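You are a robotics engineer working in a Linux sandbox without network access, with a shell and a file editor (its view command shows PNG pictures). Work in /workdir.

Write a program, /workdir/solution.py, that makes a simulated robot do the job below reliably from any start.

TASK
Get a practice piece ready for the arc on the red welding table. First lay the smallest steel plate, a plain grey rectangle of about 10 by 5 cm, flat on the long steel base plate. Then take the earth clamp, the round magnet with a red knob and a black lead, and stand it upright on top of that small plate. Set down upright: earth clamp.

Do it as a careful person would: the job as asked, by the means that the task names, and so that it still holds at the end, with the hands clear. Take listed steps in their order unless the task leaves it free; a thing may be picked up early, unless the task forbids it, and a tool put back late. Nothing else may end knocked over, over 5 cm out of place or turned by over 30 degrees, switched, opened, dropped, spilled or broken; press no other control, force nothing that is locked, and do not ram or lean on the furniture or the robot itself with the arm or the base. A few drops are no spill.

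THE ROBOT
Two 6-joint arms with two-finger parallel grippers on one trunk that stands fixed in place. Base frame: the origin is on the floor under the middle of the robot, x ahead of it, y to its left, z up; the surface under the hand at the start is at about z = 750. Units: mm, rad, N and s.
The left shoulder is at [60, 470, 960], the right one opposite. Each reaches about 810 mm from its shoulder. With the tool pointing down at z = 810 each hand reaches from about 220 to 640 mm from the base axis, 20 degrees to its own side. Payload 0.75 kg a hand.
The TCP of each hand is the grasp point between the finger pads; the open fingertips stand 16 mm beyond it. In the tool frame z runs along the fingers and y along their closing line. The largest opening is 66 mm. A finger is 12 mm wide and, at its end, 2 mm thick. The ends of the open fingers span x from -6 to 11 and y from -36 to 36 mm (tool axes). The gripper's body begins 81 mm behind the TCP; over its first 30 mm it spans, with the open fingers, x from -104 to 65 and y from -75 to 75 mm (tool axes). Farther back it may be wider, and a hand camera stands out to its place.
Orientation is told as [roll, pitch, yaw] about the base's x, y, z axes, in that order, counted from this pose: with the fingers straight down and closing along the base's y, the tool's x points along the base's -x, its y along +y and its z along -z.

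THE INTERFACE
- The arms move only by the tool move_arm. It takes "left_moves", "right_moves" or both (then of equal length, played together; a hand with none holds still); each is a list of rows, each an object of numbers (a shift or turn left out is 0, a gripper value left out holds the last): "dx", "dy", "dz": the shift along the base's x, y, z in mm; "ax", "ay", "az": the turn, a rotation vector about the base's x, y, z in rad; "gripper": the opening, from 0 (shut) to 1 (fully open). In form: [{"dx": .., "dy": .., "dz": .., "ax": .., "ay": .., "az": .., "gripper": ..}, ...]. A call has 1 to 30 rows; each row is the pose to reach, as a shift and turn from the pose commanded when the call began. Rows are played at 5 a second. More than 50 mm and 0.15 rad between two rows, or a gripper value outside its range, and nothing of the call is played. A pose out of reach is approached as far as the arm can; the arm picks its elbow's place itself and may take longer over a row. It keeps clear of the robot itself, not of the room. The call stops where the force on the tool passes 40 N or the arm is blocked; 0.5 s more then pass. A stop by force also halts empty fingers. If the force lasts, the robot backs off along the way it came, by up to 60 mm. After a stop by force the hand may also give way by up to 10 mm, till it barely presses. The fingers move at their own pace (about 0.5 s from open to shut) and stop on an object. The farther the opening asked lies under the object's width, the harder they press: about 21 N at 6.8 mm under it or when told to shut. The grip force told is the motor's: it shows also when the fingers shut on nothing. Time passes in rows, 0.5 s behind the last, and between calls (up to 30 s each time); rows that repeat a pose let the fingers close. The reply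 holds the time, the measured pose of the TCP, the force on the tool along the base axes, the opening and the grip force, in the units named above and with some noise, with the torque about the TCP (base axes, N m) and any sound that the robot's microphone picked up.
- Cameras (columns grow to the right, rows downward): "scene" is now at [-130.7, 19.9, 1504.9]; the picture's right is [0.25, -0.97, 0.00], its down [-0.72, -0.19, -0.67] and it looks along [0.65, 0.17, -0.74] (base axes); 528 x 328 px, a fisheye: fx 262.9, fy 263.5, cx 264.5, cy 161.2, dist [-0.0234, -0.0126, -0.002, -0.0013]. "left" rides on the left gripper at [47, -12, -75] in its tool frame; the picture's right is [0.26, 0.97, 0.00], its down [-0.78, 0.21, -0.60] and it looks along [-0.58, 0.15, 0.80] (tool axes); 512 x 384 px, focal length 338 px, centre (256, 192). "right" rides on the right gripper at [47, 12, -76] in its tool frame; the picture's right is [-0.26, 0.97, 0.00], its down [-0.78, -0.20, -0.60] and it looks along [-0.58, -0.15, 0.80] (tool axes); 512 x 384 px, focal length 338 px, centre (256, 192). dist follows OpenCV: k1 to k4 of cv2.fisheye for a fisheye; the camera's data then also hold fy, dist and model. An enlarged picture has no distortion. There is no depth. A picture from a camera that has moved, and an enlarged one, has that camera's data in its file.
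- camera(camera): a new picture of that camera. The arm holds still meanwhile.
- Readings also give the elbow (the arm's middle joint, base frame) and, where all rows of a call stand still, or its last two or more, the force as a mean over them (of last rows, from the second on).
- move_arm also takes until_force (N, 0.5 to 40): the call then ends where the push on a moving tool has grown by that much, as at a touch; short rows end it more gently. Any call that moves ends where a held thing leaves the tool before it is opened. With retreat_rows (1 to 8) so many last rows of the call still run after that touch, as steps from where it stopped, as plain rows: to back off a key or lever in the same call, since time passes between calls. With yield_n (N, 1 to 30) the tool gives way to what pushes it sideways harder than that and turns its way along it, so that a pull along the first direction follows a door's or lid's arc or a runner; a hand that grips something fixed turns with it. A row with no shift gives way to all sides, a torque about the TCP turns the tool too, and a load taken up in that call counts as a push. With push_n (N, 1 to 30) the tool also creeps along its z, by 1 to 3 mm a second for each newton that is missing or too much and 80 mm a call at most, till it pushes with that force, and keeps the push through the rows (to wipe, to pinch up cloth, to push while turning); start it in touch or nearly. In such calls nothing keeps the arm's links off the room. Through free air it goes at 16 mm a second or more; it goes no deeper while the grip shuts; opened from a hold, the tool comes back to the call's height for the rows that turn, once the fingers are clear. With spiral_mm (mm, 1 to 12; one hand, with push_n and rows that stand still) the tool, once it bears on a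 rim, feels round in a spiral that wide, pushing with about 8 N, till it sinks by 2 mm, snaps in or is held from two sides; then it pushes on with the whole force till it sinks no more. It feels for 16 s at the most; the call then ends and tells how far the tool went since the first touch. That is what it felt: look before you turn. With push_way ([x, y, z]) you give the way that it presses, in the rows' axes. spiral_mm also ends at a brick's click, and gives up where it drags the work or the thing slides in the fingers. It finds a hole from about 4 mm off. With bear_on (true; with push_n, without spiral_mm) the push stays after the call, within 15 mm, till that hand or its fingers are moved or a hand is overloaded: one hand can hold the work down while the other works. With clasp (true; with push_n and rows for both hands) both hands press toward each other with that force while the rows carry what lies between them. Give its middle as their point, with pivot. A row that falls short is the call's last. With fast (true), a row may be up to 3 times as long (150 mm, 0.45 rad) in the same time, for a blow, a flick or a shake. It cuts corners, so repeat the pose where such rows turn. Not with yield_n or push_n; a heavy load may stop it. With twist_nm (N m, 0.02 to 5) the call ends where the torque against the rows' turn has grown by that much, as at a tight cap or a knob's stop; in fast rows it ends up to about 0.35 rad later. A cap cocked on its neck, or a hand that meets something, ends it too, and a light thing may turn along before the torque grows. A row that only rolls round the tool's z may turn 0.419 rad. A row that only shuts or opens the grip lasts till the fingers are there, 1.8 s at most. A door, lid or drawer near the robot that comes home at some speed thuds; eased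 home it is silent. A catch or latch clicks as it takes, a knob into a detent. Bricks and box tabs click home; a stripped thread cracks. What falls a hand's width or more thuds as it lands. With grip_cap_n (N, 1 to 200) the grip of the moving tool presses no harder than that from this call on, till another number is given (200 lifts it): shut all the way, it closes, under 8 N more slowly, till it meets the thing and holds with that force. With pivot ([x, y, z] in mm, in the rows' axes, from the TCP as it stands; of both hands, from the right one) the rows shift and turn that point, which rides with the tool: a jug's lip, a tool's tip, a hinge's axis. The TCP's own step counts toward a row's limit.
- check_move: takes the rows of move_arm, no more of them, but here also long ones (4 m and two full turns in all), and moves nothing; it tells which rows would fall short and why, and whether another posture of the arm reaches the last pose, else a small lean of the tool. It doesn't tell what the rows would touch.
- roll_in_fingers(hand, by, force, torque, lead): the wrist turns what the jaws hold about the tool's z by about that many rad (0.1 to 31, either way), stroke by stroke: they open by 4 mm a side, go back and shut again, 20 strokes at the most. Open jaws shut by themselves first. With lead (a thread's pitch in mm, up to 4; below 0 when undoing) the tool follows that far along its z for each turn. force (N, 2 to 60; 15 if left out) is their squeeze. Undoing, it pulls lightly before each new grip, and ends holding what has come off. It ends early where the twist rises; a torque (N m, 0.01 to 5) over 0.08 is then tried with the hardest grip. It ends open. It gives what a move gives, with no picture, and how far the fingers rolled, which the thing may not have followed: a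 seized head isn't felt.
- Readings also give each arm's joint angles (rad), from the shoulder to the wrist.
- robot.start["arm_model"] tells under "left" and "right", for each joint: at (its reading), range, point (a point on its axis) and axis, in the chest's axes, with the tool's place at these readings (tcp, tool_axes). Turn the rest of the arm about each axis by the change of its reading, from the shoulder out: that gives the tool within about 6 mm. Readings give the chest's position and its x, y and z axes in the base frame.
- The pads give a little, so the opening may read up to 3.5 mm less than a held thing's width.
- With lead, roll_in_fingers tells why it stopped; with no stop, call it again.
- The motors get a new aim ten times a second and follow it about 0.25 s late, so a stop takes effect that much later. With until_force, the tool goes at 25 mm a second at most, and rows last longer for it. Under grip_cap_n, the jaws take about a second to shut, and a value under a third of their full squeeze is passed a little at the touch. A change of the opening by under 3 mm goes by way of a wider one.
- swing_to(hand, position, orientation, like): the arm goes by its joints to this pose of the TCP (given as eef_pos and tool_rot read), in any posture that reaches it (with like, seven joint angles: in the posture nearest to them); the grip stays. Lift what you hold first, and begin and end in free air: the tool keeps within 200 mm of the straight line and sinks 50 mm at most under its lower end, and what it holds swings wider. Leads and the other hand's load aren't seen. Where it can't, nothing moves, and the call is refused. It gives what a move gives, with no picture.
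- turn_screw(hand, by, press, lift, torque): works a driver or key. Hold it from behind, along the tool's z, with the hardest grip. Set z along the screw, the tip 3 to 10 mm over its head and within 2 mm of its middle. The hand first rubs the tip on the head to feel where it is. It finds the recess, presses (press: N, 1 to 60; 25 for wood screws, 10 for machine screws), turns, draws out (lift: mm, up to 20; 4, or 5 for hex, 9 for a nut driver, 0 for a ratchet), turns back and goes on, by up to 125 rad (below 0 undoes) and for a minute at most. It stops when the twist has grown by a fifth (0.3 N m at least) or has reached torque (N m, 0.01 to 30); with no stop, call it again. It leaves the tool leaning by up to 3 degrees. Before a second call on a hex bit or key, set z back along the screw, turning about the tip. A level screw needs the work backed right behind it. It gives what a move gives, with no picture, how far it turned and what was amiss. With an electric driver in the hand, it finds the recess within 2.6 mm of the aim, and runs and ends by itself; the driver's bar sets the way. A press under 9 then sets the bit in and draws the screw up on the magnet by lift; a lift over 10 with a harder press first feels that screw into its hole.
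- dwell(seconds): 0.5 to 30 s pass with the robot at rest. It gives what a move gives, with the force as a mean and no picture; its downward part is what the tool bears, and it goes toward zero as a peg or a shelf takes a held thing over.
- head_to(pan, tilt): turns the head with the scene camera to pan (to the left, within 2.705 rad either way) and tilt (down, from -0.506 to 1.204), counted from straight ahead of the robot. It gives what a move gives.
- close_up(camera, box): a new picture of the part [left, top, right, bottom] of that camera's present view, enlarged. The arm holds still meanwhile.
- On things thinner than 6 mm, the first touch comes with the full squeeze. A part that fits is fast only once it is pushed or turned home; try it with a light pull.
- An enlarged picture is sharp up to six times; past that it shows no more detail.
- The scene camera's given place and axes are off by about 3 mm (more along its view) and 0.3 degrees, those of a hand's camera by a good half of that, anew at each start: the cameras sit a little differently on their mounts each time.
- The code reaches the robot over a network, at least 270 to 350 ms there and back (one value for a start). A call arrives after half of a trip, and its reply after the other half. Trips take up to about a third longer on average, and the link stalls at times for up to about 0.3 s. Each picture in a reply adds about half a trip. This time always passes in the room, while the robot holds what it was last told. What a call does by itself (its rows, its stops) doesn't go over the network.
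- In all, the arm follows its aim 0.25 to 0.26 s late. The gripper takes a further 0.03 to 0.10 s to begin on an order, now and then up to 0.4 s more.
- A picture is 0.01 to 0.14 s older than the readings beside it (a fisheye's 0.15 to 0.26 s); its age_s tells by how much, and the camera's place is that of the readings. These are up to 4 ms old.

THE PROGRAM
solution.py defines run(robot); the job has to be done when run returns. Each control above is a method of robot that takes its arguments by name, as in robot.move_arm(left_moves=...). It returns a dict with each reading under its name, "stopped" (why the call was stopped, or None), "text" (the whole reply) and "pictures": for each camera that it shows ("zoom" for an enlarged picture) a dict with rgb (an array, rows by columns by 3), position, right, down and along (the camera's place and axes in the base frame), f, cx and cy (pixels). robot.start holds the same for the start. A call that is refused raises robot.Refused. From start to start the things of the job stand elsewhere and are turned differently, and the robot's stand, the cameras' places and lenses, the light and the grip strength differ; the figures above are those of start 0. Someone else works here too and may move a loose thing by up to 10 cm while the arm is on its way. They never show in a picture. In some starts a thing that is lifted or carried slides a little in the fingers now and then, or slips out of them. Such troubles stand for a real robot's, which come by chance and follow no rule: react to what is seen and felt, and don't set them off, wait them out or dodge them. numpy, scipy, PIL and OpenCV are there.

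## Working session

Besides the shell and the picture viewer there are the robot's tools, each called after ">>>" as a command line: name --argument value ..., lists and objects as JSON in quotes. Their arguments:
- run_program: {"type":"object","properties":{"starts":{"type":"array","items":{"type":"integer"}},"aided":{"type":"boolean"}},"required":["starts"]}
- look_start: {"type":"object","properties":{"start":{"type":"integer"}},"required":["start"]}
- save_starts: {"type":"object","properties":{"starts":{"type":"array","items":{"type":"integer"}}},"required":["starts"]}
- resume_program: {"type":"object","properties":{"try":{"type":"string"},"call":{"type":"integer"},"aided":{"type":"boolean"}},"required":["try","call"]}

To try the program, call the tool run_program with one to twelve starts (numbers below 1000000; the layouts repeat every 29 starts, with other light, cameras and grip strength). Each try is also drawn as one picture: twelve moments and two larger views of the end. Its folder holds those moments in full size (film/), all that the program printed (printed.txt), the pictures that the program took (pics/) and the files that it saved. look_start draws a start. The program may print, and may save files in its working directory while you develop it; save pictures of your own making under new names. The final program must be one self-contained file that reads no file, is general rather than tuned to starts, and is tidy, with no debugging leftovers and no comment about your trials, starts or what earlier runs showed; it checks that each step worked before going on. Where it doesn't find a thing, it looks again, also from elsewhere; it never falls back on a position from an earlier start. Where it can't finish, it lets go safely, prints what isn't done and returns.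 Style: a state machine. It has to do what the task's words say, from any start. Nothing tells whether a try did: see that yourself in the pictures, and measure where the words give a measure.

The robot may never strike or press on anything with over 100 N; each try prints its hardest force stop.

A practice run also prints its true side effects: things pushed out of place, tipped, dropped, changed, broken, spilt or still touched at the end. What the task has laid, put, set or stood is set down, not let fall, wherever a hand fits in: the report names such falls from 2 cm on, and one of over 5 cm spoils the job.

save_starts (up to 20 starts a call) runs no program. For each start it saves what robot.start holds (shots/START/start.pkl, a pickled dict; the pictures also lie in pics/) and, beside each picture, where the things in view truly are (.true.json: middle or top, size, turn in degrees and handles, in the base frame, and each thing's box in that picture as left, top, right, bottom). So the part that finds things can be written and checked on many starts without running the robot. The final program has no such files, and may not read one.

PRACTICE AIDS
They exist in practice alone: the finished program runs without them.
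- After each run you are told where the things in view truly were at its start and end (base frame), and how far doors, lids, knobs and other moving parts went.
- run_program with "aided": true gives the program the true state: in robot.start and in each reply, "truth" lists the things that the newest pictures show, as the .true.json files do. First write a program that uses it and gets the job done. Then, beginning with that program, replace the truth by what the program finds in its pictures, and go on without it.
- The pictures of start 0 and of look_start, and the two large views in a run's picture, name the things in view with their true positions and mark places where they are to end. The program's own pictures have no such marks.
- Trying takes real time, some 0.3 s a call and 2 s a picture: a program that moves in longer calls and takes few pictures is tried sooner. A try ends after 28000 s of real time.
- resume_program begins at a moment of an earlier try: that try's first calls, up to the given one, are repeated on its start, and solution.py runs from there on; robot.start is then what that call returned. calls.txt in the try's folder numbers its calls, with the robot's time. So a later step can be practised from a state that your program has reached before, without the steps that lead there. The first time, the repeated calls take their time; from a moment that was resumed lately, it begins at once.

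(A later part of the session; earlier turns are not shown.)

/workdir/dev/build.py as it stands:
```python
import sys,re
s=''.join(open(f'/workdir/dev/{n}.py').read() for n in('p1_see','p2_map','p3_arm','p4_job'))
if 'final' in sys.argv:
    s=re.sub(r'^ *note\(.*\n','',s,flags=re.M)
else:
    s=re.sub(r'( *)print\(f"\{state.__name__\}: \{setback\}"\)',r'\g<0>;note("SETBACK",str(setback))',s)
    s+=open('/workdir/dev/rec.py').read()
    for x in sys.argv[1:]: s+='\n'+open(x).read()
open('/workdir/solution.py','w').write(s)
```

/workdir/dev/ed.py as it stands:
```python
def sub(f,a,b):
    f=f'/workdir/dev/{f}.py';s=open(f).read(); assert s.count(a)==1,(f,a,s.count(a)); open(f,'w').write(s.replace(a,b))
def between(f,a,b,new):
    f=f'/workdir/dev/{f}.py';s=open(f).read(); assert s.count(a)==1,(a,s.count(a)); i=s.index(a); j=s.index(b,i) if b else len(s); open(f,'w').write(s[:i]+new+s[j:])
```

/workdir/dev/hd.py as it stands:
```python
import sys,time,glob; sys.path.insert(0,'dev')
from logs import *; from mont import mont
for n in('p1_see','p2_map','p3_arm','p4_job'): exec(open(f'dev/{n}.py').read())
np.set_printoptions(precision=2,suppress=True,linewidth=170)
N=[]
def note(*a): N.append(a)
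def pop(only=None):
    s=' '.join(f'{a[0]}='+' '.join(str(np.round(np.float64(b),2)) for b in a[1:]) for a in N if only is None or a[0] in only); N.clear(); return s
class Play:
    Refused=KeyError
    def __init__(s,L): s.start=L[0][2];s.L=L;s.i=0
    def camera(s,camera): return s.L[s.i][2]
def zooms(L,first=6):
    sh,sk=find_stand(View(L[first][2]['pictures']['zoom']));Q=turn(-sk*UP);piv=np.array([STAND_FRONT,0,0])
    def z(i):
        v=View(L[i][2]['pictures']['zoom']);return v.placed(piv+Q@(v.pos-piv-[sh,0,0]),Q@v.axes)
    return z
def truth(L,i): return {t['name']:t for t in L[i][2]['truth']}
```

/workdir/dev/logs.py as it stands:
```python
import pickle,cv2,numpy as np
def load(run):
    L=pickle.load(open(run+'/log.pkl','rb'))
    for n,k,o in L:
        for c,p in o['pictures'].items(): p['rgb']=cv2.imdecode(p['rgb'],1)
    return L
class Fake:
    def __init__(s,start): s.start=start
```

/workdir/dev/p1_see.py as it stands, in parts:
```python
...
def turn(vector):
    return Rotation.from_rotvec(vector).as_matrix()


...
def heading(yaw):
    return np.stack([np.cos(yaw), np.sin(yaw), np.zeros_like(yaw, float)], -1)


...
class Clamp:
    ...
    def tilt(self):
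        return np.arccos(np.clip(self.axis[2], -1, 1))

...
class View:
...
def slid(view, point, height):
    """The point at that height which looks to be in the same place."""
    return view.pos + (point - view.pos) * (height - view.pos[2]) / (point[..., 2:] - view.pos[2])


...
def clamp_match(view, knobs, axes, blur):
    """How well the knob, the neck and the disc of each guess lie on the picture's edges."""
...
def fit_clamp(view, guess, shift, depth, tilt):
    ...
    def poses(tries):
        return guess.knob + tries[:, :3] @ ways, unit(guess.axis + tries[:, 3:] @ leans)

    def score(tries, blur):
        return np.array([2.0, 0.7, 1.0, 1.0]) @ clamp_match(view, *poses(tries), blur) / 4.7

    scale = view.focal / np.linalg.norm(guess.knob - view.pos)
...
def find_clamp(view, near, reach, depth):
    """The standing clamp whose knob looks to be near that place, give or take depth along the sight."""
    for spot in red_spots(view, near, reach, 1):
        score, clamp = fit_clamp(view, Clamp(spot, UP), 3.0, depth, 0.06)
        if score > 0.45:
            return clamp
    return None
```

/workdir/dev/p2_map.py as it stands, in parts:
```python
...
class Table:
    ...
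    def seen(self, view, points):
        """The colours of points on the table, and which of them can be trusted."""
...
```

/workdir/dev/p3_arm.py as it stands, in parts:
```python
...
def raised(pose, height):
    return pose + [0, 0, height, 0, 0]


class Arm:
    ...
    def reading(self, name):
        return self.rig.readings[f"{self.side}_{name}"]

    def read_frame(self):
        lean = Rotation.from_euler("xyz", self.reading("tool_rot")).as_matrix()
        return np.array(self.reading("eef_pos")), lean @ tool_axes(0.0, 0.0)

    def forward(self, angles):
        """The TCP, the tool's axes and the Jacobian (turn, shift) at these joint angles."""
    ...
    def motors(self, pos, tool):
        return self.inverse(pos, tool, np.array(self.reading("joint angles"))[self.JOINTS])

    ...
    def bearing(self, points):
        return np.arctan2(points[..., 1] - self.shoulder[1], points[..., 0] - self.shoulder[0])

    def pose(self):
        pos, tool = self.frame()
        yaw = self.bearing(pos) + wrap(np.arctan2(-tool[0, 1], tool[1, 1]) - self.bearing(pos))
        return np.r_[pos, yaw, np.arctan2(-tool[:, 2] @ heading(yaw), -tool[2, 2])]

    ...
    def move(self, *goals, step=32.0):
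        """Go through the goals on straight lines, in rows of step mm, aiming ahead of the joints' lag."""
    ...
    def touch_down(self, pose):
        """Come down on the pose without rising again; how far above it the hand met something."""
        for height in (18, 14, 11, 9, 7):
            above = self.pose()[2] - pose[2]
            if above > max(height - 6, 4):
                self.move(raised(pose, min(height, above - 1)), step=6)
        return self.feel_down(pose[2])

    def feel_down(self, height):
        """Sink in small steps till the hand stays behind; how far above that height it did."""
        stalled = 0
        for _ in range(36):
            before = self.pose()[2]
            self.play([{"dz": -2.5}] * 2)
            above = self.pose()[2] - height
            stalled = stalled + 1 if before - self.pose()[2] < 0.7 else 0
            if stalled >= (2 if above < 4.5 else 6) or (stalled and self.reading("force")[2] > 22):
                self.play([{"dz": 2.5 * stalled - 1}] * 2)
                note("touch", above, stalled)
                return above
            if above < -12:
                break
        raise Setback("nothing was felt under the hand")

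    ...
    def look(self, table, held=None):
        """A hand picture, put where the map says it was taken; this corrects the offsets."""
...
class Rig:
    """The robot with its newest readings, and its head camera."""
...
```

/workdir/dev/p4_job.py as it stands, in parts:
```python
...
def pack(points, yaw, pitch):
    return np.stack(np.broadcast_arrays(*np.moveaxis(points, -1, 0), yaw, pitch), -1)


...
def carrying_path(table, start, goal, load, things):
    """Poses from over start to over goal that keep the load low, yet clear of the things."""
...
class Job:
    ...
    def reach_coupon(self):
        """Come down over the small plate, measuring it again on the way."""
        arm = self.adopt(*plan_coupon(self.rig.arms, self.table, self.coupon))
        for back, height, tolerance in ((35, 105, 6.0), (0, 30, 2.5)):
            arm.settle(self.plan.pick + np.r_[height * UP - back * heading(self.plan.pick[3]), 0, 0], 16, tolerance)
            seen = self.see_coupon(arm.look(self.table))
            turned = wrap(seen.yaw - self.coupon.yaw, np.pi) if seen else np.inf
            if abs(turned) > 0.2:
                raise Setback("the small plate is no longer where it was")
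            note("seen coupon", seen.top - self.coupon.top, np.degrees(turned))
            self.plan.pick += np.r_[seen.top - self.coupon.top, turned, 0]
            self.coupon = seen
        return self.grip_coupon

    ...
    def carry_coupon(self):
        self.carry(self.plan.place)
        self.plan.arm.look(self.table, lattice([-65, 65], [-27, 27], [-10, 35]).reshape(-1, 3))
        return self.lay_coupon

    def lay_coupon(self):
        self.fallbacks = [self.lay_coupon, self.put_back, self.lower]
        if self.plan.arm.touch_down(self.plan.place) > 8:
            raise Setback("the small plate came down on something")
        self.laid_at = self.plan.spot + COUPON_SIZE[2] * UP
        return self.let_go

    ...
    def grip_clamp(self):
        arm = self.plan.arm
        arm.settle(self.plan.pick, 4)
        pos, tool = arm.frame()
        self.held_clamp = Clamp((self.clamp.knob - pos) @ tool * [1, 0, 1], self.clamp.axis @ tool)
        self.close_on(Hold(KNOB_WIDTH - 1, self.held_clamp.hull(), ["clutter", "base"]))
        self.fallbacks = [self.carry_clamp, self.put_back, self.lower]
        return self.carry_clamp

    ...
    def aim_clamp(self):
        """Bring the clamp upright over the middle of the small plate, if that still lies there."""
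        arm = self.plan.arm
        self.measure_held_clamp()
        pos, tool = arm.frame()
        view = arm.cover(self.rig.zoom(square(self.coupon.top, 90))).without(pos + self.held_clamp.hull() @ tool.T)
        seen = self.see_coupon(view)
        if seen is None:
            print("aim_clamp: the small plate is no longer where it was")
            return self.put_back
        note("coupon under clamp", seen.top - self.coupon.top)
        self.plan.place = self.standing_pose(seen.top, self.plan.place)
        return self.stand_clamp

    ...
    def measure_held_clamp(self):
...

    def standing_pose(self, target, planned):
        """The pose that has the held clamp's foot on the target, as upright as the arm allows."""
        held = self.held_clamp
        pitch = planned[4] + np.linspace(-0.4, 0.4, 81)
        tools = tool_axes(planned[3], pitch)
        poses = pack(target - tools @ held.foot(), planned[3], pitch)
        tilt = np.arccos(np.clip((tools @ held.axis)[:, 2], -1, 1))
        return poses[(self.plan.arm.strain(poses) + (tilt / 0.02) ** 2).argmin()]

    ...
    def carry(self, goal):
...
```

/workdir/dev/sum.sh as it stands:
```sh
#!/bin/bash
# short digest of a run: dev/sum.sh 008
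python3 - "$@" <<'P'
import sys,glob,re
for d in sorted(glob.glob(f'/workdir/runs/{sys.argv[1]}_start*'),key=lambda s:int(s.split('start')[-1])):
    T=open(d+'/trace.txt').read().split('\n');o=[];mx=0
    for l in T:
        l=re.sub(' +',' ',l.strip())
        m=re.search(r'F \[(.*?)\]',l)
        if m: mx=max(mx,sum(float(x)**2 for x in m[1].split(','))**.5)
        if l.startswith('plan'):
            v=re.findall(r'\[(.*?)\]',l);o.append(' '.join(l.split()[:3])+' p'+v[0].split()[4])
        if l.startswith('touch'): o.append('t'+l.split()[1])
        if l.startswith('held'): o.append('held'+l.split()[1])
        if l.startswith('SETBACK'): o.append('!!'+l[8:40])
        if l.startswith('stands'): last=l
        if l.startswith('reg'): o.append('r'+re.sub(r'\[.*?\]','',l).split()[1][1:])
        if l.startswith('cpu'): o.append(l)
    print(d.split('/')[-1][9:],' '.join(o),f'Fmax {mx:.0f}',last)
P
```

```bash
cd /workdir; dev/sum.sh 008; sed -n '/state carry_clamp/,/state let_go/p' runs/008_start10/trace.txt | grep -v sides | cut -c1-140
```

```text
6 plan 5.81 left p0. r.66 r.47 r.6 t-2.38 r.18 t-1.36 plan 0. left p0. r.54 r.61 r.58 held0.61 t2.12 cpu 16.18 Fmax 24 stands [ 3.92 -3.78 0. ] 757.14 3.68
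8 plan 8.13 left p0. r.75 r.6 r.61 t0.32 r.36 t0.31 plan 2.98 left p-0.1 r.7 r.7 r.6 held0.57 t-0.5 cpu 16.4 Fmax 30 stands [-2.02 2.53 0. ] 761.6 2.46
10 plan 8.55 left p0. r.77 r.7 r.65 t-2.2 r0.01 t-1.19 plan 3.03 left p-0.1 r.72 r.68 r.67 held0.55 t2.77 cpu 16.51 Fmax 29 stands [ 3.49 -3.95 0. ] 765.2 0.82
12 plan 9.17 left p0. r.76 r.72 r.73 t1.14 r.54 t0.23 plan 2.63 left p-0.1 r.73 r.72 r.65 held0.56 t-0.27 cpu 16.78 Fmax 29 stands [ 1.12 -3.16 0. ] 771.9 2.46
13 plan 4.95 left p0. r.73 r.56 r.6 t2.27 r.5 t1.05 plan 0.2 left p0. r.55 r.65 r.57 held0.59 t2.03 cpu 16.51 Fmax 28 stands [-2.3 1.24 0. ] 758.4 2.36
14 plan 5.64 left p0. r.73 r.69 r.65 t2.33 r.39 t3.85 plan 0.53 left p0. r.67 r.64 r.59 held0.52 t1.81 cpu 16.22 Fmax 29 stands [1.32 0.98 0. ] 765.67 3.09
15 plan 9.24 left p0. r.76 r.61 r.7 t0.66 r.18 t2.54 plan 1.79 left p-0.1 r.64 r.62 r.47 held0.58 t3.68 cpu 16.92 Fmax 30 stands [-1.83 3.6 0. ] 765.14 7.52
16 plan 27.63 right p-0.4 r.76 r.42 r.59 t1.28 r.69 t1.51 plan 7.86 right p-0.4 r.47 r.53 r.54 held0.55 t-0.61 cpu 16.17 Fmax 27 stands [ 2.49 -2.13 0. ] 766.73 3.65
20 plan 6.05 left p0. r.66 r.6 r.74 t-2.99 r.2 t-1.19 plan 0.07 left p0. r.58 r.63 r.5 held0.57 t1.57 cpu 17.04 Fmax 26 stands [0.59 1.14 0. ] 768.21 3.86
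21 plan 4.77 left p0. r.75 r.59 r.63 t2.24 r.46 t3.39 plan 0.23 left p0. r.68 r.61 r.59 held0.62 t3.36 cpu 16.3 Fmax 26 stands [ 0.3 -0.05 0. ] 766.75 1.59
    state carry_clamp
    path [29.95 29.95 28. 28. 28. 28. 28. 28. 16. 16. 16. 16. 16. 16. 16. 16. 16. 16. 16. 16. ]
#67 t=106.9 l n=4 [297.85 -41.95 830.96 -0.59 -0.09] F [-2.1, 7.2, -9.6] w 31.0  
#68 t=108.5 l n=4 [298.95 -43.87 836.32 -0.59 -0.09] F [6.3, -14.3, -8.0] w 31.0  
#69 t=110.5 l n=6 [343.5 4.5 838.7 -0.5 -0.09] F [12.1, -25.3, -7.8] w 31.0  
#70 t=113.0 l n=8 [399.81 52.26 826.15 -0.4 -0.1 ] F [8.1, -11.9, -10.6] w 31.0  
#71 t=115.2 l n=7 [455.13 100.77 829.83 -0.3 -0.11] F [-7.0, 8.1, -7.4] w 31.0  
#72 t=117.0 l n=5 [496.39 137.39 841.54 -0.22 -0.12] F [-20.0, 14.9, -2.4] w 31.0  
    state aim_clamp
#73 camera left [('coupon', [494.0, 142.0, 761.0], -180.0, 0), (' clamp', [508.0, 139.0, 821.0], -70.0, 2)]
    reg [-0.29 -0.03 0.01] [ 1.94 -3.27 0.13] 0.67 [-2.38 1.29 -2.3 3.59 3.58 -0.59]
    clamp parts [0.37 0.79 0.57 0.71]
    clamp parts [0.37 0.8 0.58 0.73]
    clamp parts [0.37 0.8 0.58 0.73]
    held 0.55 [-0.52 -0.99 1.67] [-0.16 -0.04 -0.99] [497.45 134.4 793.12]
#74 close_up scene [('coupon', [494.0, 142.0, 761.0], -180.0, 0), (' clamp', [509.0, 139.0, 821.0], -70.0, 2)]
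    under [0.68 0.69 0.69]
    coupon under clamp [0.03 0.37 0. ]
    state stand_clamp
#75 t=121.6 l n=4 [493.28 144.76 815.56 -0.23 -0.13] F [19.0, -17.9, -8.2] w 31.0  
#76 t=122.8 l n=2 [493.53 144.68 815.14 -0.23 -0.13] F [16.7, -16.3, -7.8] w 31.0  
#77 t=124.0 l n=2 [493.87 144.53 815.3 -0.23 -0.14] F [11.7, -9.8, -5.8] w 31.0  
#78 t=125.2 l n=2 [493.86 144.52 815.62 -0.23 -0.14] F [14.9, -13.7, -8.4] w 31.0  
    touch 2.77 2.
    state let_go
```

```bash
cd /workdir; cat > dev/t9.py <<'E'
exec(open('dev/hd.py').read())
for run in sys.argv[1:]:
    L=load(run);rig=Rig(Play(L));C={a.side:a.read_frame() for a in rig.arms};D=[]
    prev={a.side:a.motors(*a.read_frame()) for a in rig.arms}
    for n,k,o in L[1:]:
        rig.readings.update(o)
        for a in rig.arms:
            if a.side+'_moves' in k:
                w=k[a.side+'_moves'][-1];p,R=C[a.side]
                C[a.side]=p+[w.get(x,0) for x in('dx','dy','dz')],turn([w.get(x,0) for x in('ax','ay','az')])@R
                q=a.motors(*a.read_frame());lag=a.motors(*C[a.side])-q;J=a.forward(q)[2]
                tau=-J.T@np.r_[a.reading('wrist_torque'),np.array(a.reading('force'))/1000]
                D.append((q-prev[a.side],lag,tau,a.reading('gripper_width')<60,a.side));prev[a.side]=q
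    d,l,t,h,sd=map(np.array,zip(*D));main=sd==sd[-1];d,l=np.degrees(d),np.degrees(l);print(run)
    for j in(1,2):
        c=np.polyfit(t[main,j],l[main,j],1);o=f'  j{j} deg/Nm {c[0]:.2f} res {(np.polyval(c,t[main,j])-l[main,j]).std():.2f}'
        for hh in(0,1):
          for sg in(1,-1):
            m=main&(sg*d[:,j]>.3)&(h==hh);o+=f' |h{hh}{sg:+d} n{m.sum():2d} {np.median(t[m,j]):5.2f} sd {t[m,j].std():.2f}'
        print(o)
E
python3 dev/t9.py runs/008_start{6,8,10,13,15,16,20} 2>/dev/null
```

```text
runs/008_start6
  j1 deg/Nm 0.31 res 0.89 |h0+1 n14  1.07 sd 1.37 |h0-1 n 5 -0.07 sd 1.81 |h1+1 n 4 -2.76 sd 0.26 |h1-1 n 5 -2.06 sd 1.18
  j2 deg/Nm 0.10 res 0.47 |h0+1 n11  2.59 sd 0.95 |h0-1 n11 -4.19 sd 1.39 |h1+1 n 6  3.32 sd 1.05 |h1-1 n 9 -5.85 sd 1.62
runs/008_start8
  j1 deg/Nm 0.25 res 0.86 |h0+1 n14  0.07 sd 1.81 |h0-1 n 6  0.04 sd 1.57 |h1+1 n 5 -3.22 sd 0.64 |h1-1 n 4 -1.74 sd 1.17
  j2 deg/Nm 0.07 res 0.47 |h0+1 n 9  3.88 sd 1.21 |h0-1 n10 -3.75 sd 1.86 |h1+1 n 9  2.77 sd 2.50 |h1-1 n10 -5.83 sd 1.94
runs/008_start10
  j1 deg/Nm 0.29 res 1.04 |h0+1 n13 -0.70 sd 1.72 |h0-1 n 6 -1.31 sd 2.17 |h1+1 n 3 -2.70 sd 0.76 |h1-1 n 5 -4.30 sd 1.31
  j2 deg/Nm 0.10 res 0.58 |h0+1 n 8  4.26 sd 1.09 |h0-1 n11 -4.90 sd 1.28 |h1+1 n 7  1.72 sd 3.47 |h1-1 n 9 -5.84 sd 2.93
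runs/008_start13
  j1 deg/Nm 0.16 res 0.90 |h0+1 n13 -0.76 sd 1.21 |h0-1 n 5  0.35 sd 2.39 |h1+1 n 9 -3.32 sd 0.83 |h1-1 n 4 -4.11 sd 0.88
  j2 deg/Nm 0.09 res 0.46 |h0+1 n 8  2.41 sd 2.72 |h0-1 n 9 -4.64 sd 0.98 |h1+1 n 5  3.59 sd 0.93 |h1-1 n11 -6.31 sd 2.29
runs/008_start15
  j1 deg/Nm 0.12 res 1.17 |h0+1 n13 -0.95 sd 2.03 |h0-1 n 6 -0.21 sd 2.14 |h1+1 n 5 -3.37 sd 0.73 |h1-1 n 5 -1.37 sd 2.87
  j2 deg/Nm 0.08 res 0.97 |h0+1 n 6  4.65 sd 1.00 |h0-1 n 8 -5.65 sd 1.62 |h1+1 n 5  5.67 sd 5.51 |h1-1 n 7 -7.08 sd 2.61
runs/008_start16
  j1 deg/Nm 0.24 res 1.01 |h0+1 n10 -0.93 sd 1.21 |h0-1 n 8 -0.20 sd 1.27 |h1+1 n 5 -2.99 sd 0.68 |h1-1 n 5 -4.16 sd 1.72
  j2 deg/Nm 0.09 res 0.62 |h0+1 n11  3.46 sd 1.36 |h0-1 n 9 -4.70 sd 0.64 |h1+1 n 5  3.81 sd 1.59 |h1-1 n 7 -5.84 sd 1.11
runs/008_start20
  j1 deg/Nm 0.19 res 0.66 |h0+1 n12  0.07 sd 1.54 |h0-1 n 5  0.23 sd 2.30 |h1+1 n 8 -2.71 sd 1.64 |h1-1 n 4 -4.03 sd 0.53
  j2 deg/Nm 0.06 res 0.74 |h0+1 n 7  4.44 sd 1.66 |h0-1 n 6 -4.61 sd 1.09 |h1+1 n 3  2.89 sd 3.49 |h1-1 n 8 -6.83 sd 2.05
```

```bash
cd /workdir; python3 - <<'E'
exec(open('/workdir/dev/ed.py').read())
f='p1_see'
sub(f,'''        return np.array([2.0, 0.7, 1.0, 1.0]) @ clamp_match(view, *poses(tries), blur) / 4.7
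''','''        match = np.average(clamp_match(view, *poses(tries), blur), 0, [2.0, 0.7, 1.0, 1.0])
        return match - PRI * (tries[:, 3:] ** 2).sum(-1)
''')
f='p3_arm'
sub(f,'''            stalled = stalled + 1 if before - self.pose()[2] < 0.7 else 0
            if stalled >= (2 if above < 4.5 else 6) or (stalled and self.reading("force")[2] > 22):''','''            push = self.reading("force")[2]
            stalled = stalled + 1 if before - self.pose()[2] < 0.7 and push > 2 else 0
            if stalled >= (2 if above < 4.5 else 5) or (stalled and push > 22):''')
f='p4_job'
sub(f,'''        arm = self.plan.arm
        path = carrying_path(self.table, arm.pose(), goal, self.hold.load, self.hold.obstacles)''','''        """Carry the load to just short of the goal: the arm corrects best while reaching out."""
        arm = self.plan.arm
        goal = goal - np.r_[12 * heading(arm.bearing(goal)), 0, 0]
        path = carrying_path(self.table, arm.pose(), goal, self.hold.load, self.hold.obstacles)''')
E
cat > dev/t10.py <<'E'
exec(open('dev/hd.py').read())
cases=[]
for run in sorted(glob.glob('runs/008_start*')):
    L=load(run);z=zooms(L);last=max(i for i,l in enumerate(L) if l[0]=='close_up')
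    for i in(8,last-1):
        T=truth(L,i)['magnetic earth clamp'];y=np.radians(T['yaw']+90)
        cases.append((z(i),np.array(T['centre'])-13*heading(y)+[0,0,19],T['tilt']))
for PRI in(0,.5,1.5,4):
    R=[]
    for v,k,tt in cases:
        K=find_clamp(v,slid(v,k,812.),25,25);R.append((np.degrees(K.tilt()),K.knob[2]-k[2]))
    R=np.array(R);print(PRI,'tilt',R[:,0].round(0),'dz sd',R[::2,1].std().round(1),R[1::2,1].std().round(1),abs(R[:,1]).max())
print([c[2] for c in cases])
E
python3 dev/t10.py
```

```text
0 tilt [1. 1. 1. 2. 1. 2. 0. 3. 1. 8. 2. 4. 0. 4. 0. 0. 1. 4. 1. 2.] dz sd 5.0 4.2 9.430125284887708
0.5 tilt [1. 1. 1. 2. 1. 2. 0. 3. 1. 7. 2. 3. 0. 4. 0. 0. 1. 4. 1. 2.] dz sd 5.0 4.2 9.503278725230189
1.5 tilt [1. 1. 1. 2. 1. 2. 0. 3. 1. 7. 2. 3. 0. 3. 0. 0. 1. 3. 1. 2.] dz sd 4.9 4.2 9.601390552570592
4 tilt [1. 1. 1. 2. 1. 1. 0. 2. 1. 5. 2. 3. 0. 2. 0. 0. 0. 3. 1. 2.] dz sd 4.8 4.2 9.931685756544312
[1, 1, 1, 1, 1, 1, 1, 1, 1, 4, 1, 0, 1, 1, 1, 0, 1, 1, 1, 1]
```

```bash
cd /workdir; python3 - <<'E'
exec(open('/workdir/dev/ed.py').read())
sub('p1_see','''        match = np.average(clamp_match(view, *poses(tries), blur), 0, [2.0, 0.7, 1.0, 1.0])
        return match - PRI * (tries[:, 3:] ** 2).sum(-1)
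''','''        return np.average(clamp_match(view, *poses(tries), blur), 0, [2.0, 0.7, 1.0, 1.0])
''')
E
python3 dev/build.py; sed -n '/state carry_clamp/,$p' runs/008_start15/trace.txt | grep -vE 'sides|spot|parts' | cut -c1-140
```

```text
    state carry_clamp
    path [28.36 28.36 28. 28. 28. 28. 28. 28. 16. 16. 16. 16. 16. 16. 16. 16. 16. 16. 16. 16. ]
#55 t=101.1 l n=4 [347.85 19.27 828.19 -0.2 -0.09] F [-2.5, 5.1, -8.9] w 29.5  
#56 t=102.8 l n=4 [348.67 18.12 832.36 -0.2 -0.09] F [5.3, -6.2, -7.9] w 29.5  
#57 t=104.3 l n=3 [348.5 16.54 836.78 -0.2 -0.09] F [15.8, -24.0, -8.4] w 29.5  
#58 t=106.3 l n=6 [394.15 65.41 840.69 -0.11 -0.09] F [16.2, -22.0, -8.0] w 29.5  
#59 t=108.8 l n=8 [455.6 114.82 838.05 0. -0.12] F [-16.8, 15.9, -1.6] w 29.5  
#60 t=111.1 l n=7 [505.4 168.29 829.64 0.09 -0.1 ] F [-20.6, 14.2, 1.0] w 29.4  
#61 t=113.1 l n=6 [549.4 208.32 826.58 0.18 -0.1 ] F [-24.1, 12.2, -1.1] w 29.4  
    state aim_clamp
#62 camera left [('coupon', [549.0, 200.0, 761.0], 180.0, 0), (' clamp', [562.0, 206.0, 806.0], -69.0, 8)]
    reg [-0.03 -0.17 0.11] [ 3.4 2.41 -0.71] 0.47 [-1.02 -1.23 2.04 1.73 0.07 -0.72]
    held 0.58 [ 2.11 -0.48 -3.4 ] [-0.19 -0.01 -0.98] [546.55 209.52 782.2 ]
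#63 close_up scene [('coupon', [549.0, 200.0, 761.0], 180.0, 0), (' clamp', [562.0, 206.0, 806.0], -69.0, 8)]
    under [0.55 0.55 0.55]
    coupon under clamp [0.05 0.11 0. ]
    state stand_clamp
#64 t=117.2 l n=2 [551.54 213.22 811.57 0.19 -0.17] F [24.0, -14.0, -1.4] w 29.2  
#65 t=118.4 l n=2 [551.43 213.35 811.65 0.19 -0.17] F [11.9, -6.9, -1.0] w 29.2  
#66 t=119.7 l n=2 [551.84 213.07 811.74 0.19 -0.17] F [10.2, -5.2, 0.2] w 29.2  
#67 t=121.0 l n=2 [551.64 212.96 811.75 0.19 -0.17] F [15.4, -9.4, -2.8] w 29.2  
    touch 3.68 2.
    state let_go
#68 t=122.9 l n=4 [550.6 213.91 812.65 0.19 -0.17] F [-2.2, 1.3, -6.7] w 66.3  
#69 t=125.5 l n=9 [540.92 206.56 922.95 0.19 -0.18] F [0.1, 1.3, -8.6] w 66.3  
    state survey
#70 t=128.8 l n=12 [ 330.73 466.3 1019.38 0.01 -0.01] F [14.0, -0.3, 3.1] w 66.3  
#71 close_up scene [('coupon', [550.0, 201.0, 761.0], 179.0, 0), (' clamp', [562.0, 209.0, 792.0], -70.0, 4)]
#72 close_up scene [('coupon', [550.0, 201.0, 761.0], 179.0, 0), (' clamp', [562.0, 209.0, 792.0], -70.0, 4)]
#73 close_up scene [('coupon', [550.0, 201.0, 761.0], 179.0, 0), (' clamp', [562.0, 209.0, 792.0], -70.0, 4)]
    under [0.16 0.2 0.21 0.61 0.61 0.61 0.61 0.63]
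    found slab([566.82 17.53 758. ] 89.9) slab([550.74 209.67 764. ] -0.3) clamp([553.99 213.65 811.74] [0.13 0.01 0.99])
    state choose
    stands [-1.83 3.6 0. ] 765.14 7.52
    cpu 16.92
```

```bash
cd /workdir; python3 - <<'E'
exec(open('/workdir/dev/ed.py').read())
f='p4_job'
sub(f,'''        """Carry the load to just short of the goal: the arm corrects best while reaching out."""
        arm = self.plan.arm
        goal = goal - np.r_[12 * heading(arm.bearing(goal)), 0, 0]
''','''        arm = self.plan.arm
''')
sub(f,'''        self.carry(self.plan.place)
        self.plan.arm.look(''','''        self.carry(self.plan.arm.short_of(self.plan.place, 12))
        self.plan.arm.look(''')
sub(f,'''        self.carry(self.plan.place)
        return self.aim_clamp
''','''        """Carry the clamp most of the way, and right it on the rest, as its lead tips it in the fingers."""
        arm = self.plan.arm
        self.carry(arm.short_of(self.plan.place, 36))
        self.measure_held_clamp()
        arm.move(raised(arm.short_of(self.standing_pose(), 10), 18), step=8)
        return self.aim_clamp
''')
sub(f,'''"""Bring the clamp upright over the middle of the small plate, if that still lies there."""''','''"""Measure the clamp and the small plate once more, just before they meet."""''')
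sub(f,'''        self.plan.place = self.standing_pose(seen.top, self.plan.place)
''','''        self.coupon = seen
''')
sub(f,'''        self.plan.arm.touch_down(self.plan.place)
        return self.let_go

    def measure''','''        self.plan.arm.touch_down(self.standing_pose())
        return self.let_go

    def measure''')
sub(f,'''    def standing_pose(self, target, planned):
        """The pose that has the held clamp's foot on the target, as upright as the arm allows."""
        held = self.held_clamp
''','''    def standing_pose(self):
        """The pose that has the held clamp on the small plate's middle, as upright as the arm allows."""
        held, planned = self.held_clamp, self.plan.place
''')
sub(f,"pack(target - tools","pack(self.coupon.top - tools")
f='p3_arm'
sub(f,'''    def pose(self):''','''    def short_of(self, pose, distance):
        """The pose drawn toward the shoulder: the hand sags less if its last corrections reach out."""
        return pose - np.r_[distance * heading(self.bearing(pose)), 0, 0]

    def pose(self):''')
E
python3 dev/build.py && python3 -c "import solution"
```

```text
(no output)
```

>>> run_program --starts '[22,23,24,25,26,27,28,102,213,324,435,546]'

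```text
start 22: the program ran to its end; ended at 149 s after 89 calls; force stops 0; side effects: none; picture: runs/009_start22/film.png
truly, at the start (base frame, mm): steel coupon middle [335.0, 175.0, 753.0], turned -108.0 degrees; steel base plate middle [567.0, 9.0, 754.0], turned -90.0 degrees; magnetic earth clamp middle [359.0, 9.0, 808.0], turned -90.0 degrees; sanding block middle [351.0, 0.0, 765.0], turned -90.0 degrees; gas nozzle middle [523.0, 321.0, 762.0], turned -40.0 degrees; thin test plate middle [602.0, -98.0, 769.0], turned -95.0 degrees; torch trigger middle [696.0, 351.0, 766.0], slid to -0.0 (shut 0.0, open 5.0); thick test plate middle [598.0, -103.0, 762.0], turned -87.0 degrees; welded test plate middle [618.0, -105.0, 774.0], turned -52.0 degrees; welding torch middle [676.0, 340.0, 765.0], turned -40.0 degrees
truly, at the end (base frame, mm): steel coupon middle [552.0, 195.0, 761.0], turned 180.0 degrees; steel base plate middle [567.0, 9.0, 754.0], turned -90.0 degrees; magnetic earth clamp middle [566.0, 199.0, 792.0], turned -69.0 degrees; gas nozzle middle [523.0, 321.0, 762.0], turned -40.0 degrees
truly, parts that move: torch trigger slides from 0 (shut) to 5 (open) mm: -0 at the start, -0 to -0 on the way, -0 at the end
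Done.

start 23: the program ran to its end; ended at 153 s after 90 calls; force stops 0; side effects: none; picture: runs/009_start23/film.png
truly, at the start (base frame, mm): steel coupon middle [292.0, 155.0, 753.0], turned 84.0 degrees; steel base plate middle [517.0, 9.0, 754.0], turned -90.0 degrees; magnetic earth clamp middle [309.0, 9.0, 808.0], turned -90.0 degrees; gas nozzle middle [473.0, 321.0, 762.0], turned -40.0 degrees; sanding block middle [301.0, 0.0, 765.0], turned -90.0 degrees; thin test plate middle [552.0, -98.0, 769.0], turned -95.0 degrees; thick test plate middle [548.0, -103.0, 762.0], turned -87.0 degrees; welded test plate middle [568.0, -105.0, 774.0], turned -52.0 degrees; torch trigger middle [646.0, 351.0, 766.0], slid to -0.0 (shut 0.0, open 5.0); welding torch middle [626.0, 340.0, 765.0], turned -40.0 degrees
truly, at the end (base frame, mm): steel coupon middle [498.0, 190.0, 761.0], turned 179.0 degrees; steel base plate middle [517.0, 9.0, 754.0], turned -90.0 degrees; magnetic earth clamp middle [511.0, 194.0, 792.0], turned -69.0 degrees; gas nozzle middle [473.0, 321.0, 762.0], turned -40.0 degrees; torch trigger middle [646.0, 351.0, 766.0], slid to -0.0 (shut 0.0, open 5.0); welding torch middle [626.0, 340.0, 765.0], turned -40.0 degrees; tacked steel tee middle [700.0, -450.0, 778.0], turned -90.0 degrees
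truly, parts that move: torch trigger slides from 0 (shut) to 5 (open) mm: -0 at the start, -0 to -0 on the way, -0 at the end
Done.

start 24: the program ran to its end; ended at 148 s after 90 calls; force stops 0; side effects: none; picture: runs/009_start24/film.png
truly, at the start (base frame, mm): steel coupon middle [288.0, 203.0, 753.0], turned -72.0 degrees; steel base plate middle [517.0, 9.0, 754.0], turned -90.0 degrees; magnetic earth clamp middle [309.0, 9.0, 808.0], turned -90.0 degrees; gas nozzle middle [473.0, 321.0, 762.0], turned -40.0 degrees; thin test plate middle [552.0, -98.0, 769.0], turned -95.0 degrees; thick test plate middle [548.0, -103.0, 762.0], turned -87.0 degrees; sanding block middle [301.0, 0.0, 765.0], turned -90.0 degrees; welded test plate middle [568.0, -105.0, 774.0], turned -52.0 degrees; torch trigger middle [646.0, 351.0, 766.0], slid to -0.0 (shut 0.0, open 5.0); welding torch middle [626.0, 340.0, 765.0], turned -40.0 degrees
truly, at the end (base frame, mm): steel coupon middle [496.0, 187.0, 761.0], turned 0.0 degrees; steel base plate middle [517.0, 9.0, 754.0], turned -90.0 degrees; magnetic earth clamp middle [506.0, 194.0, 792.0], turned -67.0 degrees; gas nozzle middle [473.0, 321.0, 762.0], turned -40.0 degrees; torch trigger middle [646.0, 351.0, 766.0], slid to -0.0 (shut 0.0, open 5.0); welding torch middle [626.0, 340.0, 765.0], turned -40.0 degrees; tacked steel tee middle [700.0, -450.0, 778.0], turned -90.0 degrees
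truly, parts that move: torch trigger slides from 0 (shut) to 5 (open) mm: -0 at the start, -0 to -0 on the way, -0 at the end
Done.

start 25: the program ran to its end; ended at 139 s after 85 calls; force stops 0; side effects: none; picture: runs/009_start25/film.png
truly, at the start (base frame, mm): steel coupon middle [337.0, 186.0, 753.0], turned -91.0 degrees; steel base plate middle [517.0, 59.0, 754.0], turned -90.0 degrees; magnetic earth clamp middle [309.0, 59.0, 808.0], turned -90.0 degrees; gas nozzle middle [473.0, 371.0, 762.0], turned -40.0 degrees; sanding block middle [301.0, 50.0, 765.0], turned -90.0 degrees; torch trigger middle [646.0, 401.0, 766.0], slid to -0.0 (shut 0.0, open 5.0); welding torch middle [626.0, 390.0, 765.0], turned -40.0 degrees; thin test plate middle [552.0, -48.0, 769.0], turned -95.0 degrees; thick test plate middle [548.0, -53.0, 762.0], turned -87.0 degrees; welded test plate middle [568.0, -55.0, 774.0], turned -52.0 degrees
truly, at the end (base frame, mm): steel coupon middle [498.0, 243.0, 761.0], turned 0.0 degrees; steel base plate middle [517.0, 59.0, 754.0], turned -90.0 degrees; magnetic earth clamp middle [512.0, 248.0, 792.0], turned -68.0 degrees; gas nozzle middle [473.0, 371.0, 762.0], turned -40.0 degrees; torch trigger middle [646.0, 401.0, 766.0], slid to -0.0 (shut 0.0, open 5.0); welding torch middle [626.0, 390.0, 765.0], turned -40.0 degrees
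truly, parts that move: torch trigger slides from 0 (shut) to 5 (open) mm: -0 at the start, -0 to -0 on the way, -0 at the end
Done.

start 26: the program ran to its end; ended at 183 s after 108 calls; force stops 1, the hardest at 40 N; side effects: none; picture: runs/009_start26/film.png
truly, at the start (base frame, mm): steel coupon middle [256.0, 223.0, 753.0], turned 169.0 degrees; steel base plate middle [517.0, 9.0, 754.0], turned -90.0 degrees; magnetic earth clamp middle [309.0, 9.0, 808.0], turned -90.0 degrees; sanding block middle [301.0, 0.0, 765.0], turned -90.0 degrees; gas nozzle middle [473.0, 321.0, 762.0], turned -40.0 degrees; torch trigger middle [646.0, 351.0, 766.0], slid to -0.0 (shut 0.0, open 5.0); welding torch middle [626.0, 340.0, 765.0], turned -40.0 degrees; thin test plate middle [552.0, -98.0, 769.0], turned -95.0 degrees; thick test plate middle [548.0, -103.0, 762.0], turned -87.0 degrees; welded test plate middle [568.0, -105.0, 774.0], turned -52.0 degrees
truly, at the end (base frame, mm): steel coupon middle [497.0, 193.0, 761.0], turned -179.0 degrees; steel base plate middle [517.0, 9.0, 754.0], turned -90.0 degrees; magnetic earth clamp middle [509.0, 198.0, 792.0], turned -68.0 degrees; gas nozzle middle [473.0, 321.0, 762.0], turned -40.0 degrees; torch trigger middle [646.0, 351.0, 766.0], slid to -0.0 (shut 0.0, open 5.0); welding torch middle [626.0, 340.0, 765.0], turned -40.0 degrees; tacked steel tee middle [700.0, -450.0, 778.0], turned -90.0 degrees
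truly, parts that move: torch trigger slides from 0 (shut) to 5 (open) mm: -0 at the start, -0 to -0 on the way, -0 at the end
grip_coupon: the left arm stopped in row 1 (left hand): the force on the tool passed its limit at 40 N (the readings are from after the stop); the commanded pose is now the measured one
Done.

start 27: the program ran to its end; ended at 143 s after 93 calls; force stops 0; side effects: none; picture: runs/009_start27/film.png
truly, at the start (base frame, mm): steel coupon middle [327.0, 194.0, 753.0], turned 165.0 degrees; steel base plate middle [567.0, -41.0, 754.0], turned -90.0 degrees; magnetic earth clamp middle [359.0, -41.0, 808.0], turned -90.0 degrees; sanding block middle [351.0, -50.0, 765.0], turned -90.0 degrees; gas nozzle middle [523.0, 271.0, 762.0], turned -40.0 degrees; thin test plate middle [602.0, -148.0, 769.0], turned -95.0 degrees; thick test plate middle [598.0, -153.0, 762.0], turned -87.0 degrees; welded test plate middle [618.0, -155.0, 774.0], turned -52.0 degrees
truly, at the end (base frame, mm): steel coupon middle [549.0, 141.0, 761.0], turned 179.0 degrees; steel base plate middle [567.0, -41.0, 754.0], turned -90.0 degrees; magnetic earth clamp middle [557.0, 153.0, 792.0], turned -71.0 degrees; gas nozzle middle [523.0, 271.0, 762.0], turned -40.0 degrees
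truly, parts that move: torch trigger slides from 0 (shut) to 5 (open) mm: -0 at the start, -0 to -0 on the way, -0 at the end
Done.

start 28: the program ran to its end; ended at 151 s after 92 calls; force stops 0; side effects: none; picture: runs/009_start28/film.png
truly, at the start (base frame, mm): steel coupon middle [337.0, 157.0, 753.0], turned 68.0 degrees; steel base plate middle [567.0, -41.0, 754.0], turned -90.0 degrees; magnetic earth clamp middle [359.0, -41.0, 808.0], turned -90.0 degrees; sanding block middle [351.0, -50.0, 765.0], turned -90.0 degrees; gas nozzle middle [523.0, 271.0, 762.0], turned -40.0 degrees; thin test plate middle [602.0, -148.0, 769.0], turned -95.0 degrees; thick test plate middle [598.0, -153.0, 762.0], turned -87.0 degrees; welded test plate middle [618.0, -155.0, 774.0], turned -52.0 degrees; torch trigger middle [696.0, 301.0, 766.0], slid to -0.0 (shut 0.0, open 5.0); welding torch middle [676.0, 290.0, 765.0], turned -40.0 degrees
truly, at the end (base frame, mm): steel coupon middle [548.0, 148.0, 761.0], turned 1.0 degrees; steel base plate middle [567.0, -41.0, 754.0], turned -90.0 degrees; magnetic earth clamp middle [562.0, 153.0, 793.0], turned -70.0 degrees; gas nozzle middle [523.0, 271.0, 762.0], turned -40.0 degrees
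truly, parts that move: torch trigger slides from 0 (shut) to 5 (open) mm: -0 at the start, -0 to -0 on the way, -0 at the end
Done.

start 102: the program ran to its end; ended at 394 s after 228 calls; force stops 0; side effects: none; picture: runs/009_start102/film.png
truly, at the start (base frame, mm): steel coupon middle [365.0, 163.0, 753.0], turned 76.0 degrees; steel base plate middle [567.0, 9.0, 754.0], turned -90.0 degrees; magnetic earth clamp middle [359.0, 9.0, 808.0], turned -90.0 degrees; gas nozzle middle [523.0, 321.0, 762.0], turned -40.0 degrees; sanding block middle [351.0, 0.0, 765.0], turned -90.0 degrees; torch trigger middle [696.0, 351.0, 766.0], slid to -0.0 (shut 0.0, open 5.0); thin test plate middle [602.0, -98.0, 769.0], turned -95.0 degrees; welding torch middle [676.0, 340.0, 765.0], turned -40.0 degrees; thick test plate middle [598.0, -103.0, 762.0], turned -87.0 degrees; welded test plate middle [618.0, -105.0, 774.0], turned -52.0 degrees
truly, at the end (base frame, mm): steel coupon middle [552.0, 211.0, 761.0], turned -167.0 degrees; steel base plate middle [567.0, 9.0, 754.0], turned -90.0 degrees; magnetic earth clamp middle [563.0, 208.0, 792.0], turned -73.0 degrees; gas nozzle middle [523.0, 321.0, 762.0], turned -40.0 degrees
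truly, parts that move: torch trigger slides from 0 (shut) to 5 (open) mm: -0 at the start, -0 to -0 on the way, -0 at the end
reach_coupon: the small plate is no longer where it was
reach_coupon: the small plate is no longer where it was
reach_coupon: the small plate is no longer where it was
reach_coupon: the small plate is no longer where it was
reach_coupon: the small plate is no longer where it was
reach_coupon: the small plate is no longer where it was
reach_coupon: the small plate is no longer where it was
reach_coupon: the small plate is no longer where it was
reach_coupon: the small plate is no longer where it was
reach_coupon: the small plate is no longer where it was
reach_coupon: the small plate is no longer where it was
reach_coupon: the small plate is no longer where it was
Not done, or not seen to be done: lay the small plate on the base plate; stand the earth clamp on the small plate

start 213: the program ran to its end; ended at 149 s after 91 calls; force stops 0; side effects: none; picture: runs/009_start213/film.png
truly, at the start (base frame, mm): steel coupon middle [296.0, 169.0, 753.0], turned 174.0 degrees; steel base plate middle [517.0, -41.0, 754.0], turned -90.0 degrees; magnetic earth clamp middle [309.0, -41.0, 808.0], turned -90.0 degrees; sanding block middle [301.0, -50.0, 765.0], turned -90.0 degrees; gas nozzle middle [473.0, 271.0, 762.0], turned -40.0 degrees; thin test plate middle [552.0, -148.0, 769.0], turned -95.0 degrees; thick test plate middle [548.0, -153.0, 762.0], turned -87.0 degrees; welded test plate middle [568.0, -155.0, 774.0], turned -52.0 degrees; torch trigger middle [646.0, 301.0, 766.0], slid to -0.0 (shut 0.0, open 5.0); welding torch middle [626.0, 290.0, 765.0], turned -40.0 degrees
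truly, at the end (base frame, mm): steel coupon middle [499.0, 146.0, 761.0], turned -179.0 degrees; steel base plate middle [517.0, -41.0, 754.0], turned -90.0 degrees; magnetic earth clamp middle [511.0, 151.0, 792.0], turned -69.0 degrees; gas nozzle middle [473.0, 271.0, 762.0], turned -40.0 degrees; torch trigger middle [646.0, 301.0, 766.0], slid to -0.0 (shut 0.0, open 5.0); welding torch middle [626.0, 290.0, 765.0], turned -40.0 degrees; tacked steel tee middle [700.0, -500.0, 778.0], turned -90.0 degrees
truly, parts that move: torch trigger slides from 0 (shut) to 5 (open) mm: -0 at the start, -0 to -0 on the way, -0 at the end
Done.

start 324: the program ran to its end; ended at 130 s after 83 calls; force stops 0; side effects: none; picture: runs/009_start324/film.png
truly, at the start (base frame, mm): steel coupon middle [292.0, 289.0, 753.0], turned -68.0 degrees; steel base plate middle [467.0, 59.0, 754.0], turned -90.0 degrees; magnetic earth clamp middle [259.0, 59.0, 808.0], turned -90.0 degrees; sanding block middle [251.0, 50.0, 765.0], turned -90.0 degrees; thin test plate middle [502.0, -48.0, 769.0], turned -95.0 degrees; thick test plate middle [498.0, -53.0, 762.0], turned -87.0 degrees; welded test plate middle [518.0, -55.0, 774.0], turned -52.0 degrees; gas nozzle middle [423.0, 371.0, 762.0], turned -40.0 degrees; torch trigger middle [596.0, 401.0, 766.0], slid to -0.0 (shut 0.0, open 5.0); welding torch middle [576.0, 390.0, 765.0], turned -40.0 degrees
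truly, at the end (base frame, mm): steel coupon middle [446.0, 140.0, 761.0], turned 1.0 degrees; steel base plate middle [467.0, 59.0, 754.0], turned -90.0 degrees; magnetic earth clamp middle [457.0, 146.0, 792.0], turned -69.0 degrees; gas nozzle middle [423.0, 371.0, 762.0], turned -40.0 degrees; welding torch middle [576.0, 390.0, 765.0], turned -40.0 degrees; tacked steel tee middle [650.0, -400.0, 778.0], turned -90.0 degrees
truly, parts that move: torch trigger slides from 0 (shut) to 5 (open) mm: -0 at the start, -0 to -0 on the way, -0 at the end
Done.

start 435: the program ran to its end; ended at 195 s after 119 calls; force stops 0; side effects: none; picture: runs/009_start435/film.png
truly, at the start (base frame, mm): steel coupon middle [347.0, 149.0, 753.0], turned -21.0 degrees; steel base plate middle [517.0, 9.0, 754.0], turned -90.0 degrees; magnetic earth clamp middle [309.0, 9.0, 808.0], turned -90.0 degrees; gas nozzle middle [473.0, 321.0, 762.0], turned -40.0 degrees; sanding block middle [301.0, 0.0, 765.0], turned -90.0 degrees; torch trigger middle [646.0, 351.0, 766.0], slid to -0.0 (shut 0.0, open 5.0); welding torch middle [626.0, 340.0, 765.0], turned -40.0 degrees; thin test plate middle [552.0, -98.0, 769.0], turned -95.0 degrees; thick test plate middle [548.0, -103.0, 762.0], turned -87.0 degrees; welded test plate middle [568.0, -105.0, 774.0], turned -52.0 degrees
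truly, at the end (base frame, mm): steel coupon middle [499.0, 189.0, 761.0], turned 0.0 degrees; steel base plate middle [517.0, 9.0, 754.0], turned -90.0 degrees; magnetic earth clamp middle [512.0, 192.0, 792.0], turned -69.0 degrees; gas nozzle middle [473.0, 321.0, 762.0], turned -40.0 degrees; torch trigger middle [646.0, 351.0, 766.0], slid to -0.0 (shut 0.0, open 5.0); welding torch middle [626.0, 340.0, 765.0], turned -40.0 degrees; tacked steel tee middle [700.0, -450.0, 778.0], turned -90.0 degrees
truly, parts that move: torch trigger slides from 0 (shut) to 5 (open) mm: -0 at the start, -0 to -0 on the way, -0 at the end
carry_coupon: the left arm stopped in row 7 (left hand): the held thing left the tool; the commanded pose is now the measured one
Done.

start 546: the program ran to its end; ended at 146 s after 90 calls; force stops 0; side effects: none; picture: runs/009_start546/film.png
truly, at the start (base frame, mm): steel coupon middle [288.0, 203.0, 753.0], turned -72.0 degrees; steel base plate middle [517.0, 9.0, 754.0], turned -90.0 degrees; magnetic earth clamp middle [309.0, 9.0, 808.0], turned -90.0 degrees; gas nozzle middle [473.0, 321.0, 762.0], turned -40.0 degrees; sanding block middle [301.0, 0.0, 765.0], turned -90.0 degrees; torch trigger middle [646.0, 351.0, 766.0], slid to -0.0 (shut 0.0, open 5.0); welding torch middle [626.0, 340.0, 765.0], turned -40.0 degrees; thin test plate middle [552.0, -98.0, 769.0], turned -95.0 degrees; thick test plate middle [548.0, -103.0, 762.0], turned -87.0 degrees; welded test plate middle [568.0, -105.0, 774.0], turned -52.0 degrees
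truly, at the end (base frame, mm): steel coupon middle [497.0, 185.0, 761.0], turned 0.0 degrees; steel base plate middle [517.0, 9.0, 754.0], turned -90.0 degrees; magnetic earth clamp middle [511.0, 188.0, 792.0], turned -67.0 degrees; gas nozzle middle [473.0, 321.0, 762.0], turned -40.0 degrees; torch trigger middle [646.0, 351.0, 766.0], slid to -0.0 (shut 0.0, open 5.0); welding torch middle [626.0, 340.0, 765.0], turned -40.0 degrees; tacked steel tee middle [700.0, -450.0, 778.0], turned -90.0 degrees
truly, parts that move: torch trigger slides from 0 (shut) to 5 (open) mm: -0 at the start, -0 to -0 on the way, -0 at the end
Done.
```

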